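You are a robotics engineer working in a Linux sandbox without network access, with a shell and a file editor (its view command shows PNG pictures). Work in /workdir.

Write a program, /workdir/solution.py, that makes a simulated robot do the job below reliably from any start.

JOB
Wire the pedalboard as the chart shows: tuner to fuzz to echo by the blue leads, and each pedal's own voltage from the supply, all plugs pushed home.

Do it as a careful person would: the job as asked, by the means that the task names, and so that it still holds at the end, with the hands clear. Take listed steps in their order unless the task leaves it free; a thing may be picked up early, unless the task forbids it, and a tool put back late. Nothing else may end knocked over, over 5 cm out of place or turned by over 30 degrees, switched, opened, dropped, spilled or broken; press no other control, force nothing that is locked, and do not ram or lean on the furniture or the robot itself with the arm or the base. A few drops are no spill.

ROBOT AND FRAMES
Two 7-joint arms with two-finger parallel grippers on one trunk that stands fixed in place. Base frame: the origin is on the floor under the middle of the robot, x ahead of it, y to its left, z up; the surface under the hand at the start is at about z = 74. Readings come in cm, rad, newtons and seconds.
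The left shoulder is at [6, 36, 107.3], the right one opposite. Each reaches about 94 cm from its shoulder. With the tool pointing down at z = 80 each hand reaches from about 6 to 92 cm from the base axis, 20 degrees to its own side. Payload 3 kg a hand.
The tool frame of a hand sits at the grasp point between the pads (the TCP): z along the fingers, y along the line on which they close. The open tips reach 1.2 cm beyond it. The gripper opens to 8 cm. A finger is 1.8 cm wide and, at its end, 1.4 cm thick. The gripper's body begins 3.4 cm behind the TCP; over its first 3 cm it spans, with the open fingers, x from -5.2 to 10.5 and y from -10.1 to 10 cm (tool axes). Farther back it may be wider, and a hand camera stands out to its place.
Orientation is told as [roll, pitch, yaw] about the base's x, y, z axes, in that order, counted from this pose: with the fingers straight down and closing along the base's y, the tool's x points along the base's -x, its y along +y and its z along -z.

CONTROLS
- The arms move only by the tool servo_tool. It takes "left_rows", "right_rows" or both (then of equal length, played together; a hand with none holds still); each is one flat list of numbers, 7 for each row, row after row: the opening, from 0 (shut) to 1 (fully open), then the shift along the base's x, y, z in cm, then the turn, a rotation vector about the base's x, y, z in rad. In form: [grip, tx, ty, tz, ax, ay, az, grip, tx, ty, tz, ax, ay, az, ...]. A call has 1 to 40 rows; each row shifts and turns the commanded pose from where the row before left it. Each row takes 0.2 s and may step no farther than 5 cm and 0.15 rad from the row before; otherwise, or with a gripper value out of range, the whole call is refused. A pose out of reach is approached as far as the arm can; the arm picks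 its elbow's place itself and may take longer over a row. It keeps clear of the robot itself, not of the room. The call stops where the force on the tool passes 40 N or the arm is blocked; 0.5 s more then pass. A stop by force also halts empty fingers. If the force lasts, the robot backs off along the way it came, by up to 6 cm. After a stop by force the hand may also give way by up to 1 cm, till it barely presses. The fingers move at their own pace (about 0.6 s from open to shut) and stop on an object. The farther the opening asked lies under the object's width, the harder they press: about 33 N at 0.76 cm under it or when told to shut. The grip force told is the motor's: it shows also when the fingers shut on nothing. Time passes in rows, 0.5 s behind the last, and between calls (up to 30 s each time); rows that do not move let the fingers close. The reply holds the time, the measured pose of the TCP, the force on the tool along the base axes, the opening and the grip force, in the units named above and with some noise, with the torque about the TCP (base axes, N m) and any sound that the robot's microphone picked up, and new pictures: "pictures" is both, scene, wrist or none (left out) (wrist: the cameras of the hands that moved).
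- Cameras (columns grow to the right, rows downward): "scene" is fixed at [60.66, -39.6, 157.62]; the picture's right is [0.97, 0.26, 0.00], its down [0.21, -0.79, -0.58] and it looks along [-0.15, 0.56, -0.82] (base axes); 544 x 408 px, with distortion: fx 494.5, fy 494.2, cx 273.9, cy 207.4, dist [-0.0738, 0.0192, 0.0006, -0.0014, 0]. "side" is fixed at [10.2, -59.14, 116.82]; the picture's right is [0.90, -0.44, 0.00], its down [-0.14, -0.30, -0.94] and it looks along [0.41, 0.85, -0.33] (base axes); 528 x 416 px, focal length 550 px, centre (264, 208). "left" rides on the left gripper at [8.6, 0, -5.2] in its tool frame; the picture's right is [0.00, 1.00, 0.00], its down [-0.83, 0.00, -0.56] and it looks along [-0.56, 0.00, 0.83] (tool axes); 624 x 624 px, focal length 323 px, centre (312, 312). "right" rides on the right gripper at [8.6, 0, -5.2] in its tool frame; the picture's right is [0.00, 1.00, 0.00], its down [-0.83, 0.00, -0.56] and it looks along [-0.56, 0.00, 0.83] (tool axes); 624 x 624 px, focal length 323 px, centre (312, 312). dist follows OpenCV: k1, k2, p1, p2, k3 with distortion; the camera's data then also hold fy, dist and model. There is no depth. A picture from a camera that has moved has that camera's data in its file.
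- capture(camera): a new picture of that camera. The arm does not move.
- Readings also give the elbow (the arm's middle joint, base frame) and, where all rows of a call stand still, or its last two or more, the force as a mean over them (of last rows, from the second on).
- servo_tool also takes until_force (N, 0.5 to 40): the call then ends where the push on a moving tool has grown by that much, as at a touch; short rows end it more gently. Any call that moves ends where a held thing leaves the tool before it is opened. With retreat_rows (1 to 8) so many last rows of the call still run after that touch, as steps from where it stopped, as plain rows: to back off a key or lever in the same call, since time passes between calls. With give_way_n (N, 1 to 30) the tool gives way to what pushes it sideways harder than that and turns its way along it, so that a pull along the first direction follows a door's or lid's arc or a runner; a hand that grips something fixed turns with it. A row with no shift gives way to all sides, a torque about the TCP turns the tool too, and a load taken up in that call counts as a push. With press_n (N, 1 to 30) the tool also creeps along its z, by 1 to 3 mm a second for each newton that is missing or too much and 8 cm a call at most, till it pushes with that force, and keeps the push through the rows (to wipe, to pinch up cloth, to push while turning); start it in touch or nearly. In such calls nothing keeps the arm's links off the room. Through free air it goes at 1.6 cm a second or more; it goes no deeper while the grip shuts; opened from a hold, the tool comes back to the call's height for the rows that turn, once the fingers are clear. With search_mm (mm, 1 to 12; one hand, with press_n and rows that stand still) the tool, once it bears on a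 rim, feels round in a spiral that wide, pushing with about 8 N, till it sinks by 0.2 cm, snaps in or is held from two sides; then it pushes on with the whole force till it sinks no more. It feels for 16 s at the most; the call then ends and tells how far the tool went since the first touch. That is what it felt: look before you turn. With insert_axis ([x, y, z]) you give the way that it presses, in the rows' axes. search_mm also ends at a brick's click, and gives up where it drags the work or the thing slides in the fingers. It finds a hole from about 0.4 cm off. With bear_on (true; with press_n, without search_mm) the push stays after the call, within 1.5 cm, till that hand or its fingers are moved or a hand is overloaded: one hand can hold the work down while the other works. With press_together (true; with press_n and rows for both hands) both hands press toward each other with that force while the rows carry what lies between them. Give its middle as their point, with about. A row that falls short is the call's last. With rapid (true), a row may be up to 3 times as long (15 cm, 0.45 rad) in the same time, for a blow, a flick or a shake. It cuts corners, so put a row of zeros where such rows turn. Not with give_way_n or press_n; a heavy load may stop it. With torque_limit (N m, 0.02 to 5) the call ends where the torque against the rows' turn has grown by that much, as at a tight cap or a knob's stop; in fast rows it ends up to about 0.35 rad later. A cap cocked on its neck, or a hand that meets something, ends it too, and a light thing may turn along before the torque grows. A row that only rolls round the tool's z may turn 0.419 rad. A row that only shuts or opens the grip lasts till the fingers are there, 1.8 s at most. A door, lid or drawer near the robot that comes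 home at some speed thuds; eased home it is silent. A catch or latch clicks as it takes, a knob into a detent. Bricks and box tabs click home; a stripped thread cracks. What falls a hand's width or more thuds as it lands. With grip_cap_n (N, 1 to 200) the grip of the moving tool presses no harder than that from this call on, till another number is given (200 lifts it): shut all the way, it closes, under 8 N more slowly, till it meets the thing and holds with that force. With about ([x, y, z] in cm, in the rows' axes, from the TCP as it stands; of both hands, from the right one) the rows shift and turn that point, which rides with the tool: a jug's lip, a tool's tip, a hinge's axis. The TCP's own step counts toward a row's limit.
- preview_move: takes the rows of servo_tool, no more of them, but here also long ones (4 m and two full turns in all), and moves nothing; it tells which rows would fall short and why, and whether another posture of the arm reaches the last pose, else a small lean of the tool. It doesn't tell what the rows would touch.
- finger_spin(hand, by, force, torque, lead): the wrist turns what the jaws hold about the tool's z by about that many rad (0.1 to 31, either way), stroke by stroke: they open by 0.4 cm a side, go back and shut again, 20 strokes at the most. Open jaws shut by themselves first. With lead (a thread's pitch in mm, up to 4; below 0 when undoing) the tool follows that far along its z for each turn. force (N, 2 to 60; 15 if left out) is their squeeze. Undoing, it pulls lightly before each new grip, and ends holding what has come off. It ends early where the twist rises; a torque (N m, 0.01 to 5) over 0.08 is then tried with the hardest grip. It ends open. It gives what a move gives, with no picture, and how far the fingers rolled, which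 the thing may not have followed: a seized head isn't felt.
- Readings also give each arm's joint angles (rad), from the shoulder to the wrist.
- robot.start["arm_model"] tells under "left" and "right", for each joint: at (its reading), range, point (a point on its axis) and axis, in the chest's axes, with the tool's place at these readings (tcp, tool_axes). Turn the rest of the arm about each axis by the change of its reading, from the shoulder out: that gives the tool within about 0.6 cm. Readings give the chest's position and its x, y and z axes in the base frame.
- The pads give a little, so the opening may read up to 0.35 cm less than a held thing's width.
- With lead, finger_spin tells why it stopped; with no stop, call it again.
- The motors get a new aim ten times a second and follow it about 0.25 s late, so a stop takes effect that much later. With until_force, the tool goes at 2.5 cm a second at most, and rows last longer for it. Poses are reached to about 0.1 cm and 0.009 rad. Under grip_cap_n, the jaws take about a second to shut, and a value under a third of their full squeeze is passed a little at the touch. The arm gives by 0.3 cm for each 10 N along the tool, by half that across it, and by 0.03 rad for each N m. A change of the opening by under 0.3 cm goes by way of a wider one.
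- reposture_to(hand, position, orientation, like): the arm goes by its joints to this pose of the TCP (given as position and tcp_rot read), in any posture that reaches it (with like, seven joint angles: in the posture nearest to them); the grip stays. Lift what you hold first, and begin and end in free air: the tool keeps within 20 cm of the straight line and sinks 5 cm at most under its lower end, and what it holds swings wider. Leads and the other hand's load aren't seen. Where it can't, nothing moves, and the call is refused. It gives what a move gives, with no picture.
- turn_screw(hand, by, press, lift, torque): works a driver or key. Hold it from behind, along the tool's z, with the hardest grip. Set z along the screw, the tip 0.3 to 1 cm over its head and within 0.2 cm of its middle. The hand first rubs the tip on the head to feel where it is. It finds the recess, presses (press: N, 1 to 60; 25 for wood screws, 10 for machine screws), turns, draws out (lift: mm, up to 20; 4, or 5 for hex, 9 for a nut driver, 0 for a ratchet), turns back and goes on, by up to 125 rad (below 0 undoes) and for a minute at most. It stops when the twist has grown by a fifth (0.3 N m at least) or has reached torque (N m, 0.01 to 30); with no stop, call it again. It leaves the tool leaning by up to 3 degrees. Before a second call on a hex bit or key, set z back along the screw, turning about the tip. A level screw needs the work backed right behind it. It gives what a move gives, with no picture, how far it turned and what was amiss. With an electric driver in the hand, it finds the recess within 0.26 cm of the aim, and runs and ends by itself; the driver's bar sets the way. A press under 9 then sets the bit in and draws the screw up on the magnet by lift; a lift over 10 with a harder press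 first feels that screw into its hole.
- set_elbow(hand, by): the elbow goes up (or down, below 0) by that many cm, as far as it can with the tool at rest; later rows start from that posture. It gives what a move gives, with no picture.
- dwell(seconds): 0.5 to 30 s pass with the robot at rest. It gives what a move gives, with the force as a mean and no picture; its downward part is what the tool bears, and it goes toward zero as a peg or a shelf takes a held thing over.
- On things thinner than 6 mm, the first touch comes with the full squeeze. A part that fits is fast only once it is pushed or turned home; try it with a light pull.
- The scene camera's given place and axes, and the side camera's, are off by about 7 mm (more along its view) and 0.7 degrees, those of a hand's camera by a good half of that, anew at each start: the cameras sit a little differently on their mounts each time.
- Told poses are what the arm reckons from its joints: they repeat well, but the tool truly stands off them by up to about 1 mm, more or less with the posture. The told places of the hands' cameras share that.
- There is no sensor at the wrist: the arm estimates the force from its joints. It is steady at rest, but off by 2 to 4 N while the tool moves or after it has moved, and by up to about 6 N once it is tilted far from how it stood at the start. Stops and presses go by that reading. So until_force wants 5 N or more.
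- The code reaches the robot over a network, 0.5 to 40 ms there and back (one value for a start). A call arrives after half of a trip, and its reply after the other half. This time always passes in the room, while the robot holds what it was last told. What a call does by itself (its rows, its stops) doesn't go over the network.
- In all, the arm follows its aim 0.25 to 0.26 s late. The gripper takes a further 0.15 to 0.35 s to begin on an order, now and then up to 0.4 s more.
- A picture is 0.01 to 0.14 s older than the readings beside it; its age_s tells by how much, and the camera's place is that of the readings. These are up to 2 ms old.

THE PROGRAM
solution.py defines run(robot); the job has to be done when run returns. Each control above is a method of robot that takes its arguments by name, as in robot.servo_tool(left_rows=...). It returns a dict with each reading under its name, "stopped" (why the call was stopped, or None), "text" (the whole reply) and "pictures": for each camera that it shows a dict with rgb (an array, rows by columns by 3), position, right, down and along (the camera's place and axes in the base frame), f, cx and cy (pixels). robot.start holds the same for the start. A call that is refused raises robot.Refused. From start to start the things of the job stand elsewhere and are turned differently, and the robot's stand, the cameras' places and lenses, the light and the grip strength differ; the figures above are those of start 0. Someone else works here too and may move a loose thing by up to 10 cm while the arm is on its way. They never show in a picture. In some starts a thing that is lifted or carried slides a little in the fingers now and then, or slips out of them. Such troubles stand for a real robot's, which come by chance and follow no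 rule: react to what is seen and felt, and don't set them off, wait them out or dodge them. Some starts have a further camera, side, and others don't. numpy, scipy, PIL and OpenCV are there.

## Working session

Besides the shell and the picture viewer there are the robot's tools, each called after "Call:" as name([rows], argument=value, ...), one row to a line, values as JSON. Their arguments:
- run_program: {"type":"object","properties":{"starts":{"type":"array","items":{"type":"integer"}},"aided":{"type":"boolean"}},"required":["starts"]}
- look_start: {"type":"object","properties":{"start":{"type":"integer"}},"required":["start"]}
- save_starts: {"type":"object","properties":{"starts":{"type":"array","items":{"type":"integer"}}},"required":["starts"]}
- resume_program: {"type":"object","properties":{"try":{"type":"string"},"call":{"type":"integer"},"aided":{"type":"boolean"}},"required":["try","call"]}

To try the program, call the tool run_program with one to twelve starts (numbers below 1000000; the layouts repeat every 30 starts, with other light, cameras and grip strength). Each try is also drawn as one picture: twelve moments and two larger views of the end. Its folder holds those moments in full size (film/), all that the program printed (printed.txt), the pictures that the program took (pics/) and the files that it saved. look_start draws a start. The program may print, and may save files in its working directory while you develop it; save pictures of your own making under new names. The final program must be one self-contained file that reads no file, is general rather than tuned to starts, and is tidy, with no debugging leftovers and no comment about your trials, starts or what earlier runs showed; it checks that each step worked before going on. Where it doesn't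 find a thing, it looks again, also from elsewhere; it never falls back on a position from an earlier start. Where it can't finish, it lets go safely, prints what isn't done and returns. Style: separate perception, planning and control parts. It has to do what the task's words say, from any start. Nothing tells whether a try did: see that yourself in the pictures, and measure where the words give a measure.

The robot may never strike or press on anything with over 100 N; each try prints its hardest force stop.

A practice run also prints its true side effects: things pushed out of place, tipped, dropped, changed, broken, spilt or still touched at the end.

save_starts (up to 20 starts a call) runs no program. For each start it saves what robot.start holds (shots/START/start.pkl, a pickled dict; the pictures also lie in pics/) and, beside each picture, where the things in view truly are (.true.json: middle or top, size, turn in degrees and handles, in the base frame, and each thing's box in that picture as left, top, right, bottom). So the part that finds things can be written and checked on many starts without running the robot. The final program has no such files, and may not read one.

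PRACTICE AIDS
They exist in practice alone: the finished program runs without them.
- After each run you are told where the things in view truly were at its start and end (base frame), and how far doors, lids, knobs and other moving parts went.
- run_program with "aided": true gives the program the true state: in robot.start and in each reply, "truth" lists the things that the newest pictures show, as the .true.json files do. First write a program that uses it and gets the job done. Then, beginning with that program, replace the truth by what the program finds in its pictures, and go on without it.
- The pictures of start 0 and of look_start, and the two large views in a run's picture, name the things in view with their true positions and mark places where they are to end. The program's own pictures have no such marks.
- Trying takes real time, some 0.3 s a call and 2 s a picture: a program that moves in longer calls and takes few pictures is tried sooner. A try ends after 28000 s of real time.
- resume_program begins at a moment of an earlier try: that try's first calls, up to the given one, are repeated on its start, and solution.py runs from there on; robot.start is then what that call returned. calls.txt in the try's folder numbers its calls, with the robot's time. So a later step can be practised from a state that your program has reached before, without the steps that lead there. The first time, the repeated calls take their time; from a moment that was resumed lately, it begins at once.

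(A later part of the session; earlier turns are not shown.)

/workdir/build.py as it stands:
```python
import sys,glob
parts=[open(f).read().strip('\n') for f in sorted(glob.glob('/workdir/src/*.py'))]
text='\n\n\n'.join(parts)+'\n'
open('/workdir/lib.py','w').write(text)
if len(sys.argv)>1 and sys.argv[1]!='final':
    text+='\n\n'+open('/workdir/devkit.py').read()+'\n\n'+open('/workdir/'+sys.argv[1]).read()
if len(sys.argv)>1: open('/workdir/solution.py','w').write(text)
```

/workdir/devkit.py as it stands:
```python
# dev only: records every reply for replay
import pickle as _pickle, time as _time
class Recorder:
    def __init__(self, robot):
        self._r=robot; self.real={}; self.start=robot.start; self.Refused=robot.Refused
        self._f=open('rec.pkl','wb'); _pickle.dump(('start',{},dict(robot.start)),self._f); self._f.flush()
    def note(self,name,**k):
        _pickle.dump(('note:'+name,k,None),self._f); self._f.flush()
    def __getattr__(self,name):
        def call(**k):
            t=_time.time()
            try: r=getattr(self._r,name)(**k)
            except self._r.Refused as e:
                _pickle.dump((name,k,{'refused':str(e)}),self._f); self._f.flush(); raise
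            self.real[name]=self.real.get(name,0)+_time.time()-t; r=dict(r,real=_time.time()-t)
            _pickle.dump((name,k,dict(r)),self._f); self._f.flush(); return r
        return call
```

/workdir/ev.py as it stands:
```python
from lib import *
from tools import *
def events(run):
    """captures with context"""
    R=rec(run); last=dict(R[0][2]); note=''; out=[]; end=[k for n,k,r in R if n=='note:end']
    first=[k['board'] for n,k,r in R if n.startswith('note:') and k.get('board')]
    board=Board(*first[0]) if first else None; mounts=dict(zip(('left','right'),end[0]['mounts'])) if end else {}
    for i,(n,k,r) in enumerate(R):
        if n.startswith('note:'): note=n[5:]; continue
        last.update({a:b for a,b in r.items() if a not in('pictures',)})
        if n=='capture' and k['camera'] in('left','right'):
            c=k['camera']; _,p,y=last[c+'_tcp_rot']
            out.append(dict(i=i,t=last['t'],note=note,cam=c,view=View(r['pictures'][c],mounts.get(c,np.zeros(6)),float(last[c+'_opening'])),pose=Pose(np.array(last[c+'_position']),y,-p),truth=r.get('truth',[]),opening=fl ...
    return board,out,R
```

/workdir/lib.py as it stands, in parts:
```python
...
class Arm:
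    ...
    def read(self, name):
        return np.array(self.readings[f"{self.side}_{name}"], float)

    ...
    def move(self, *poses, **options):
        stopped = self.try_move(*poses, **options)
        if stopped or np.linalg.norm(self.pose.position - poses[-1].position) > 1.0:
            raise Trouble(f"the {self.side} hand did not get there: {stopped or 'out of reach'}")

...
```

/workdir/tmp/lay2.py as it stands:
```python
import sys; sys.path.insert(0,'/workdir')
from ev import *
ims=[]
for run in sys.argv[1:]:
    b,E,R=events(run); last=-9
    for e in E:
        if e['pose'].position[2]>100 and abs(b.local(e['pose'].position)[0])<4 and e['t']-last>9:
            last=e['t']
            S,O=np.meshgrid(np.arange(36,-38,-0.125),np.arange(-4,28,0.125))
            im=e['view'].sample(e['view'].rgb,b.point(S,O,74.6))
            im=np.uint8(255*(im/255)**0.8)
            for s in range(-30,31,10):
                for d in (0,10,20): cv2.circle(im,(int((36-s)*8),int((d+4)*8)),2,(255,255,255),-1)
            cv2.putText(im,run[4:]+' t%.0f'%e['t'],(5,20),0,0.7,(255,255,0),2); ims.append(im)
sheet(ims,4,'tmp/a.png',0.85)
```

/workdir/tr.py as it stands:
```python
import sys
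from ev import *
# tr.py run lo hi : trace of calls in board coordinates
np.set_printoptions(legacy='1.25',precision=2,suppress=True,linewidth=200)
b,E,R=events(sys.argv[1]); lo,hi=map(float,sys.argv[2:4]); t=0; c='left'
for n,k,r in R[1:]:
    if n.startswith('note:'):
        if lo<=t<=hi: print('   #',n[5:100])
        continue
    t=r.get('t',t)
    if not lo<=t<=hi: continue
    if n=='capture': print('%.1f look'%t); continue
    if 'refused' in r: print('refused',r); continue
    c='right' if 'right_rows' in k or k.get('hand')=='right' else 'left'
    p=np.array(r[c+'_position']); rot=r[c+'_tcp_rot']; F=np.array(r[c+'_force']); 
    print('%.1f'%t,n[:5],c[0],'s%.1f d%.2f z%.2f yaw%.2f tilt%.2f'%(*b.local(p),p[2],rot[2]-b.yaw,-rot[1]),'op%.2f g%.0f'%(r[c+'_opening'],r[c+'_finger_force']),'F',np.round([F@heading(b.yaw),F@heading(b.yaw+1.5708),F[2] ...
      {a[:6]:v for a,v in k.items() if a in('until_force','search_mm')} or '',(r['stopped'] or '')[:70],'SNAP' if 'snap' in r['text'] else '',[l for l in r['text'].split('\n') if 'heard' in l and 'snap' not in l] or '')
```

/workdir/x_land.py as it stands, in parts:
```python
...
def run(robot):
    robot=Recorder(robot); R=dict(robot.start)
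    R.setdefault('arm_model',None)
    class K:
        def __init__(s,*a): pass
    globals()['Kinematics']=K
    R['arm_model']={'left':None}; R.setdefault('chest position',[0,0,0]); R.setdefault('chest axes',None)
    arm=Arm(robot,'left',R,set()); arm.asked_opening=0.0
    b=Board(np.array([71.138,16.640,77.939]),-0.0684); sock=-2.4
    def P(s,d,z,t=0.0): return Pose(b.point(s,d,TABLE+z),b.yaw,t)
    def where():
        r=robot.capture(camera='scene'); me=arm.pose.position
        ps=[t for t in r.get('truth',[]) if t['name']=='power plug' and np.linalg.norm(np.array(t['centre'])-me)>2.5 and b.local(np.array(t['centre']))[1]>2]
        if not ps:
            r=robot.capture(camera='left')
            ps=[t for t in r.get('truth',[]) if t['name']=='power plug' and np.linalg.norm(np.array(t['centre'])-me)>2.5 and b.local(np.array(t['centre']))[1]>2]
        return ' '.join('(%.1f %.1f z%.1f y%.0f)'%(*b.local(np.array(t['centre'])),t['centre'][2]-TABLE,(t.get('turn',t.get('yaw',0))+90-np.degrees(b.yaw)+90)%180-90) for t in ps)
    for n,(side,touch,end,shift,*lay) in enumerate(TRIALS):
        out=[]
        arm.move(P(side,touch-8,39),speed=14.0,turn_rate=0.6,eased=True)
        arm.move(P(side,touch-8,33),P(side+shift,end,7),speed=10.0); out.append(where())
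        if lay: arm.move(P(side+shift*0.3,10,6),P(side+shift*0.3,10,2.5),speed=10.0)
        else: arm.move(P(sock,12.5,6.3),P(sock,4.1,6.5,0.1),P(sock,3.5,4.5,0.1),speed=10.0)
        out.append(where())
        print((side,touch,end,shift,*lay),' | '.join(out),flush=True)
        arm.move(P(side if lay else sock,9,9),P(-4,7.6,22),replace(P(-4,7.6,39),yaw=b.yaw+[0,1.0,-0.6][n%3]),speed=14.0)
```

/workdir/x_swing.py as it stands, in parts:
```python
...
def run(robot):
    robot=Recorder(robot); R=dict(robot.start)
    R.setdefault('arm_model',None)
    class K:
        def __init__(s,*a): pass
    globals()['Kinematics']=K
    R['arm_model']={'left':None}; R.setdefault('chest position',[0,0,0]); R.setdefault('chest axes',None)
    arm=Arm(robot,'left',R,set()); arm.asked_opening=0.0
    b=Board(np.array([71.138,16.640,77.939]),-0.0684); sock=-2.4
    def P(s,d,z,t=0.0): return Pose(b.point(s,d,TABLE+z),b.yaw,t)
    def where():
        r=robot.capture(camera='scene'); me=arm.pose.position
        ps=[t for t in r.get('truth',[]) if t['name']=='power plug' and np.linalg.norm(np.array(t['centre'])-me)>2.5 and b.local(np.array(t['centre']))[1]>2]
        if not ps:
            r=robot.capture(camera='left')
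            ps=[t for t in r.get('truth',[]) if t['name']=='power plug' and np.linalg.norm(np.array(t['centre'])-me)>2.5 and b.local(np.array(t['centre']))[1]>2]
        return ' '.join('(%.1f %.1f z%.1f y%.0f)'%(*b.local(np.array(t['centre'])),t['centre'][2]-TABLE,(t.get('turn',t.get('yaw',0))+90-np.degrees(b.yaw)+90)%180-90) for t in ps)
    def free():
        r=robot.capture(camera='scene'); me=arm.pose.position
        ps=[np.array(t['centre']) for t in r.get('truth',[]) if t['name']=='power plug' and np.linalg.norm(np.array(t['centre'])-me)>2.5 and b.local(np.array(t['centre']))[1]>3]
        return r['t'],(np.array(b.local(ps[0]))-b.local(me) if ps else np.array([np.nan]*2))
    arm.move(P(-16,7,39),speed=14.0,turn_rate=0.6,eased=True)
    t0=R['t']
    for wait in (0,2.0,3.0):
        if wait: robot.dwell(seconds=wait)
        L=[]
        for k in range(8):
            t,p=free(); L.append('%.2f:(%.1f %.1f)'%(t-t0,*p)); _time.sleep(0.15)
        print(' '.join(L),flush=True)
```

Call:
resume_program(try="020_start5", call=199, aided=true)

```text
start 5: the program crashed; ended at 474 s after 2 calls; force stops 0; side effects: pb power2 a is still touched; picture: runs/023_start5/film.png
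truly, at the start (base frame, cm): blue patch lead middle [55.4, 23.1, 74.6]; patch plug middle [54.5, 34.5, 74.7], turned -5.0 degrees; patch plug middle [57.4, 34.3, 74.7], turned -2.0 degrees; blue patch lead middle [65.2, 15.4, 74.3]; patch plug middle [66.6, 4.0, 74.7], turned 176.0 degrees; patch plug middle [62.4, 4.3, 74.7], turned 176.0 degrees; black power lead middle [65.2, 30.1, 74.3]; power plug middle [62.4, 40.2, 74.5], turned 4.0 degrees; power plug middle [66.6, 40.5, 74.5], turned 4.0 degrees; black power lead middle [57.5, 19.4, 74.3]; power plug middle [58.8, 9.0, 74.5], turned 173.0 degrees; power plug middle [53.1, 9.5, 74.5], turned 170.0 degrees; door lever middle [38.9, 60.1, 102.1], turned to -0.0 degrees (shut 0.0, open 40.0); fuse middle [62.5, -13.4, 76.0], turned -90.0 degrees; pilot bulb middle [62.5, -18.6, 76.5], turned -90.0 degrees; door middle [10.0, 60.1, 99.9], turned to 0.0 degrees (shut 0.0, open 100.0)
truly, at the end (base frame, cm): blue patch lead middle [60.4, 30.6, 76.0]; patch plug middle [71.6, 32.4, 77.8], turned -94.0 degrees; patch plug middle [71.3, 27.2, 77.8], turned -94.0 degrees; blue patch lead middle [59.6, 13.3, 76.2]; patch plug middle [70.8, 20.0, 77.8], turned -94.0 degrees; patch plug middle [69.8, 4.9, 77.8], turned -94.0 degrees; black power lead middle [57.5, 3.6, 98.8]; power plug middle [63.9, 1.2, 112.3], turned -92.0 degrees; power plug middle [56.7, 4.1, 80.5], turned 84.0 degrees; black power lead middle [60.3, 17.9, 75.9]; power plug middle [70.4, 23.7, 77.8], turned -93.0 degrees; power plug middle [69.5, 10.5, 77.8], turned -94.0 degrees; rectifier valve middle [74.2, -13.4, 79.4], turned -65.0 degrees; small valve middle [68.4, -13.4, 78.2], turned -30.0 degrees; fuse middle [62.5, -13.4, 76.0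], turned -90.0 degrees; small valve middle [68.4, -18.6, 78.2], turned -70.0 degrees
truly, parts that move: door lever turns from 0 (shut) to 40 (open) degrees: -0 at the start, -0 to -0 on the way, -0 at the end; door turns from 0 (shut) to 100 (open) degrees: 0 at the start, 0 to 0 on the way, 0 at the end
Traceback (most recent call last):
  File "solution.py", line 2024, in run
    t,p=free(); L.append('%.2f:(%.1f %.1f)'%(t-t0,*p)); _time.sleep(0.15)
        ~~~~^^
  File "solution.py", line 2017, in free
    return r['t'],(np.array(b.local(ps[0]))-b.local(me) if ps else np.array([np.nan]*2))
           ~^^^^^
KeyError: 't'
```

```bash
cd /workdir; python - <<'E'
s=open('x_swing.py').read()
s=s.replace("return r['t'],","return 0.0,").replace("'%.2f:(%.1f %.1f)'%(t-t0,*p)","'(%.1f %.1f)'%tuple(p)").replace("print(' '.join(L),flush=True)","print(wait,robot.dwell(seconds=0.5)['t']-t0-0.5,' '.join(L),flush=True)").replace("(0,2.0,3.0)","(0,1.5,3.0)")
open('x_swing.py','w').write(s)
E
python build.py x_swing.py
```

```text
(no output)
```

Call:
resume_program(try="020_start5", call=199, aided=true)

```text
start 5: the program ran to its end; ended at 487 s after 30 calls; force stops 0; side effects: pb power2 a is still touched; picture: runs/024_start5/film.png
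truly, at the start (base frame, cm): blue patch lead middle [55.4, 23.1, 74.6]; patch plug middle [54.5, 34.5, 74.7], turned -5.0 degrees; patch plug middle [57.4, 34.3, 74.7], turned -2.0 degrees; blue patch lead middle [65.2, 15.4, 74.3]; patch plug middle [66.6, 4.0, 74.7], turned 176.0 degrees; patch plug middle [62.4, 4.3, 74.7], turned 176.0 degrees; black power lead middle [65.2, 30.1, 74.3]; power plug middle [62.4, 40.2, 74.5], turned 4.0 degrees; power plug middle [66.6, 40.5, 74.5], turned 4.0 degrees; black power lead middle [57.5, 19.4, 74.3]; power plug middle [58.8, 9.0, 74.5], turned 173.0 degrees; power plug middle [53.1, 9.5, 74.5], turned 170.0 degrees; door lever middle [38.9, 60.1, 102.1], turned to -0.0 degrees (shut 0.0, open 40.0); fuse middle [62.5, -13.4, 76.0], turned -90.0 degrees; pilot bulb middle [62.5, -18.6, 76.5], turned -90.0 degrees; door middle [10.0, 60.1, 99.9], turned to 0.0 degrees (shut 0.0, open 100.0)
truly, at the end (base frame, cm): blue patch lead middle [60.4, 30.6, 76.0]; patch plug middle [71.6, 32.4, 77.8], turned -94.0 degrees; patch plug middle [71.3, 27.2, 77.8], turned -94.0 degrees; blue patch lead middle [59.6, 13.3, 76.2]; patch plug middle [70.8, 20.0, 77.8], turned -94.0 degrees; patch plug middle [69.8, 4.9, 77.8], turned -94.0 degrees; black power lead middle [57.3, 2.4, 98.7]; power plug middle [63.9, 1.2, 112.3], turned -92.0 degrees; power plug middle [56.4, 0.8, 80.5], turned 88.0 degrees; black power lead middle [60.3, 17.9, 75.9]; power plug middle [70.4, 23.7, 77.8], turned -93.0 degrees; power plug middle [69.5, 10.5, 77.8], turned -94.0 degrees; rectifier valve middle [74.2, -13.4, 79.4], turned -65.0 degrees; small valve middle [68.4, -13.4, 78.2], turned -30.0 degrees; fuse middle [62.5, -13.4, 76.0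], turned -90.0 degrees; small valve middle [68.4, -18.6, 78.2], turned -70.0 degrees
truly, parts that move: door lever turns from 0 (shut) to 40 (open) degrees: -0 at the start, -0 to -0 on the way, -0 at the end; door turns from 0 (shut) to 100 (open) degrees: 0 at the start, 0 to 0 on the way, 0 at the end
0 2.1000000000000227 (2.6 6.5) (2.0 6.5) (1.6 6.5) (1.3 6.5) (1.0 6.5) (0.7 6.6) (0.5 6.6) (0.3 6.5)
1.5 6.699999999999989 (-0.8 6.6) (-0.8 6.6) (-0.8 6.6) (-0.8 6.6) (-0.8 6.6) (-0.8 6.6) (-0.8 6.6) (-0.8 6.6)
3.0 12.899999999999977 (-0.8 6.6) (-0.8 6.6) (-0.8 6.6) (-0.8 6.6) (-0.8 6.6) (-0.8 6.6) (-0.8 6.6) (-0.8 6.6)
```

```bash
cd /workdir; python - <<'E'
s=open('x_land.py').read()
import re
s=re.sub(r"TRIALS=.*\n","TRIALS=[(-13,15,20,5),(-13,15,20,5),(-13,15,20,5),(-13,15,20,0),(-13,15,20,0),(-11,15,20,5),(-16,15,20,5),(-13,13,10,0),(-13,17,22,5),(-16,15,20,3,'L'),(-16,15,20,5,'L'),(-16,15,20,0,'L'),(-16,15,20,-4,'L')]\n",s)
s=s.replace("arm.move(P(side,touch-8,39),speed=14.0,turn_rate=0.6,eased=True)","arm.move(P(side,touch-8,39),speed=14.0,turn_rate=0.6,eased=True); robot.dwell(seconds=4.0)")
open('x_land.py','w').write(s)
E
python build.py x_land.py
```

```text
(no output)
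```

Call:
resume_program(try="020_start5", call=199, aided=true)

```text
start 5: the program ran to its end; ended at 702 s after 92 calls; force stops 0; side effects: pb power2 a is still touched; picture: runs/025_start5/film.png
truly, at the start (base frame, cm): blue patch lead middle [55.4, 23.1, 74.6]; patch plug middle [54.5, 34.5, 74.7], turned -5.0 degrees; patch plug middle [57.4, 34.3, 74.7], turned -2.0 degrees; blue patch lead middle [65.2, 15.4, 74.3]; patch plug middle [66.6, 4.0, 74.7], turned 176.0 degrees; patch plug middle [62.4, 4.3, 74.7], turned 176.0 degrees; black power lead middle [65.2, 30.1, 74.3]; power plug middle [62.4, 40.2, 74.5], turned 4.0 degrees; power plug middle [66.6, 40.5, 74.5], turned 4.0 degrees; black power lead middle [57.5, 19.4, 74.3]; power plug middle [58.8, 9.0, 74.5], turned 173.0 degrees; power plug middle [53.1, 9.5, 74.5], turned 170.0 degrees; door lever middle [38.9, 60.1, 102.1], turned to -0.0 degrees (shut 0.0, open 40.0); fuse middle [62.5, -13.4, 76.0], turned -90.0 degrees; pilot bulb middle [62.5, -18.6, 76.5], turned -90.0 degrees; door middle [10.0, 60.1, 99.9], turned to 0.0 degrees (shut 0.0, open 100.0)
truly, at the end (base frame, cm): blue patch lead middle [60.4, 30.6, 76.0]; patch plug middle [71.6, 32.4, 77.8], turned -94.0 degrees; patch plug middle [71.3, 27.2, 77.8], turned -94.0 degrees; blue patch lead middle [59.6, 13.4, 76.2]; patch plug middle [70.8, 20.0, 77.8], turned -94.0 degrees; patch plug middle [69.8, 4.9, 77.8], turned -94.0 degrees; black power lead middle [58.0, 15.6, 98.7]; power plug middle [64.2, 13.2, 112.4], turned -92.0 degrees; power plug middle [57.2, 16.2, 80.4], turned 83.0 degrees; black power lead middle [60.3, 17.9, 75.9]; power plug middle [69.5, 10.5, 77.8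], turned -94.0 degrees; pedalboard middle [77.3, 16.4, 77.9], turned -94.0 degrees; pilot bulb middle [62.5, -18.6, 76.5], turned -90.0 degrees; wiring chart middle [96.2, 16.8, 87.7], turned -94.0 degrees; rectifier valve middle [74.2, -13.4, 79.4], turned -65.0 degrees; small valve middle [68.4, -13.4, 78.2], turned -30.0 degrees
truly, parts that move: door lever turns from 0 (shut) to 40 (open) degrees: -0 at the start, -0 to -0 on the way, -0 at the end; door turns from 0 (shut) to 100 (open) degrees: 0 at the start, 0 to 0 on the way, 0 at the end
(-13, 15, 20, 5) (-14.3 10.4 z0.6 y4) | (-14.5 9.9 z0.6 y-36)
(-13, 15, 20, 5) (-14.3 10.3 z0.6 y3) | (-14.5 9.8 z0.6 y-36)
(-13, 15, 20, 5) (-14.3 10.0 z0.6 y3) | (-14.5 9.6 z0.6 y-34)
(-13, 15, 20, 0) (-13.6 10.7 z0.6 y21) | (-14.2 10.0 z0.6 y-36)
(-13, 15, 20, 0) (-13.4 10.7 z0.6 y21) | (-14.0 10.1 z0.6 y-36)
(-11, 15, 20, 5) (-12.9 12.5 z0.6 y-7) | (-14.1 11.6 z0.6 y-42)
(-16, 15, 20, 5) (-17.5 14.1 z0.6 y-4) | (-17.7 13.9 z0.6 y-57)
(-13, 13, 10, 0) (-14.6 3.9 z0.6 y22) | (-14.3 4.6 z0.6 y-14)
(-13, 17, 22, 5) (-15.2 11.0 z0.6 y-1) | (-15.3 10.6 z0.6 y-40)
(-16, 15, 20, 3, 'L') (-19.0 12.3 z0.6 y11) | (-19.6 11.8 z0.6 y11)
(-16, 15, 20, 5, 'L') (-17.3 9.5 z0.6 y3) | (-17.3 9.6 z0.6 y10)
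(-16, 15, 20, 0, 'L') (-16.4 10.1 z0.6 y20) | 
(-16, 15, 20, -4, 'L') (-17.6 13.8 z0.6 y30) | (-18.1 11.5 z0.6 y32)
```

```bash
cd /workdir; python - <<'E'
s=open('x_land.py').read()
import re
s=re.sub(r"TRIALS=.*\n","TRIALS=[(-6,13,10,0),(-6,13,10,0),(-6,15,20,5),(-6,15,20,5),(-6,15,20,0),(-9,15,20,5),(-12,15,20,5),(-3,15,20,5),(-6,15,16,5),(-10,15,20,5,'L'),(-10,15,20,3,'L'),(-10,15,20,0,'L'),(-10,15,20,-4,'L')]\n",s)
s=s.replace("power plug","patch plug").replace("sock=-2.4","sock=3.2").replace("P(sock,4.1,6.5,0.1),P(sock,3.5,4.5,0.1)","P(sock,6.5,6.5,0.05),P(sock,5.5,4.7,0.05)").replace("[1]>2]","[1]>2.5]")
s=s.replace("P(side+shift*0.3,10,6),P(side+shift*0.3,10,2.5)","P(side+shift*0.8,10,6),P(side+shift*0.8,10,2.5)")
s=s.replace("robot.dwell(seconds=4.0)","robot.dwell(seconds=4.0); out.append(where() if n<2 else '')")
open('x_landb.py','w').write(s)
E
python build.py x_landb.py
```

```text
(no output)
```

Call:
resume_program(try="020_start5", call=164, aided=true)

```text
start 5: the program ran to its end; ended at 613 s after 94 calls; force stops 0; side effects: pb patch1 a is still touched; picture: runs/026_start5/film.png
truly, at the start (base frame, cm): blue patch lead middle [55.4, 23.1, 74.6]; patch plug middle [54.5, 34.5, 74.7], turned -5.0 degrees; patch plug middle [57.4, 34.3, 74.7], turned -2.0 degrees; blue patch lead middle [65.2, 15.4, 74.3]; patch plug middle [66.6, 4.0, 74.7], turned 176.0 degrees; patch plug middle [62.4, 4.3, 74.7], turned 176.0 degrees; black power lead middle [65.2, 30.1, 74.3]; power plug middle [62.4, 40.2, 74.5], turned 4.0 degrees; power plug middle [66.6, 40.5, 74.5], turned 4.0 degrees; black power lead middle [57.5, 19.4, 74.3]; power plug middle [58.8, 9.0, 74.5], turned 173.0 degrees; power plug middle [53.1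, 9.5, 74.5], turned 170.0 degrees; door lever middle [38.9, 60.1, 102.1], turned to -0.0 degrees (shut 0.0, open 40.0); fuse middle [62.5, -13.4, 76.0], turned -90.0 degrees; pilot bulb middle [62.5, -18.6, 76.5], turned -90.0 degrees; door middle [10.0, 60.1, 99.9], turned to 0.0 degrees (shut 0.0, open 100.0)
truly, at the end (base frame, cm): blue patch lead middle [60.4, 30.6, 76.0]; patch plug middle [71.6, 32.4, 77.8], turned -94.0 degrees; patch plug middle [71.3, 27.2, 77.8], turned -94.0 degrees; blue patch lead middle [55.2, 15.1, 99.5]; patch plug middle [64.3, 13.2, 112.2], turned -94.0 degrees; patch plug middle [53.8, 13.0, 81.0], turned 96.0 degrees; black power lead middle [54.6, -5.2, 74.3]; power plug middle [64.4, -3.9, 74.6], turned -100.0 degrees; power plug middle [64.9, -6.0, 74.6], turned -79.0 degrees; black power lead middle [60.3, 17.8, 75.9]; power plug middle [69.5, 10.5, 77.8], turned -92.0 degrees; pedalboard middle [77.3, 16.4, 77.9], turned -94.0 degrees; pilot bulb middle [62.5, -18.6, 76.5], turned -90.0 degrees; wiring chart middle [96.2, 16.8, 87.7], turned -94.0 degrees; rectifier valve middle [74.2, -13.4, 79.4], turned -65.0 degrees; small valve middle [68.4, -13.4, 78.2], turned -30.0 degrees
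truly, parts that move: door lever turns from 0 (shut) to 40 (open) degrees: -0 at the start, -0 to -0 on the way, -0 at the end; door turns from 0 (shut) to 100 (open) degrees: 0 at the start, 0 to 0 on the way, 0 at the end
(-6, 13, 10, 0) (-7.8 14.9 z7.6 y11) | (-11.5 10.4 z0.7 y-13) | (-10.4 11.3 z0.7 y-42)
(-6, 13, 10, 0) (-9.4 14.0 z7.7 y14) | (-10.1 8.4 z0.7 y-6) | (-9.8 10.6 z0.7 y-40)
(-6, 15, 20, 5)  | (-9.2 17.8 z0.7 y-19) | (-10.8 18.5 z0.7 y-72)
(-6, 15, 20, 5)  | (-8.8 17.7 z0.7 y-17) | (-10.6 18.3 z0.7 y-71)
(-6, 15, 20, 0)  | (-8.3 16.4 z0.7 y5) | (-10.6 16.7 z0.7 y-65)
(-9, 15, 20, 5)  | (-12.6 18.0 z0.7 y-20) | (-13.6 19.4 z0.7 y-79)
(-12, 15, 20, 5)  | (-14.4 18.9 z0.7 y-17) | (5.7 20.0 z-19.3 y-70)
(-3, 15, 20, 5)  | (-4.9 17.0 z0.7 y-12) | (-9.3 15.2 z0.7 y-57)
(-6, 15, 16, 5)  | (-11.4 16.0 z0.7 y-30) | (-12.2 16.4 z0.7 y-63)
(-10, 15, 20, 5, 'L')  | (-13.0 17.2 z0.7 y-16) | (-15.3 14.5 z0.7 y-34)
(-10, 15, 20, 3, 'L')  | (-15.2 17.3 z0.8 y-36) | (-16.6 16.3 z0.7 y-39)
(-10, 15, 20, 0, 'L')  | (-14.8 16.3 z0.7 y-3) | (-16.5 12.7 z0.7 y-19)
(-10, 15, 20, -4, 'L')  | (-14.1 16.1 z0.7 y16) |
```

```bash
cd /workdir; python tmp/lay2.py 020_start1 020_start3; python tr.py 020_start1 164 186 | cut -c1-130
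```

```text
164.1 servo l s0.0 d12.05 z101.00 yaw-0.01 tilt-0.14 op7.96 g0 F [-1  0  1]    
164.1 look
   # Taking a blue cord to a better place with the left hand.
169.7 repos l s0.1 d12.00 z100.97 yaw-0.01 tilt-0.14 op7.96 g0 F [-2  0  0]    
171.1 servo l s3.6 d3.40 z87.01 yaw-0.15 tilt0.26 op2.52 g0 F [1 0 0]    
172.3 servo l s3.7 d3.34 z80.07 yaw-0.14 tilt0.26 op2.52 g0 F [0 1 0]    
175.6 servo l s3.7 d3.37 z75.75 yaw-0.15 tilt0.26 op2.52 g0 F [0 0 6] {'until_': 8.0}   
176.8 servo l s3.6 d3.32 z75.89 yaw-0.15 tilt0.26 op0.00 g24 F [ 0 -1  7]    
178.3 servo l s3.5 d3.35 z75.90 yaw-0.15 tilt0.26 op2.48 g0 F [ 1 -2  3]    
   # Trouble: the fingers shut to 0.00 cm, not to 0.55 cm
180.1 servo l s3.7 d3.32 z86.59 yaw-0.14 tilt0.26 op2.48 g0 F [ 1  0 -1]    
184.4 servo l s3.7 d3.41 z96.12 yaw-0.15 tilt0.26 op7.99 g0 F [-2  1 -1] {'until_': 7.0}   
185.8 servo l s2.7 d11.95 z101.02 yaw0.01 tilt-0.14 op7.99 g0 F [ 1  0 -1]    
185.8 look
   # Taking a black cord to a better place with the left hand.
```

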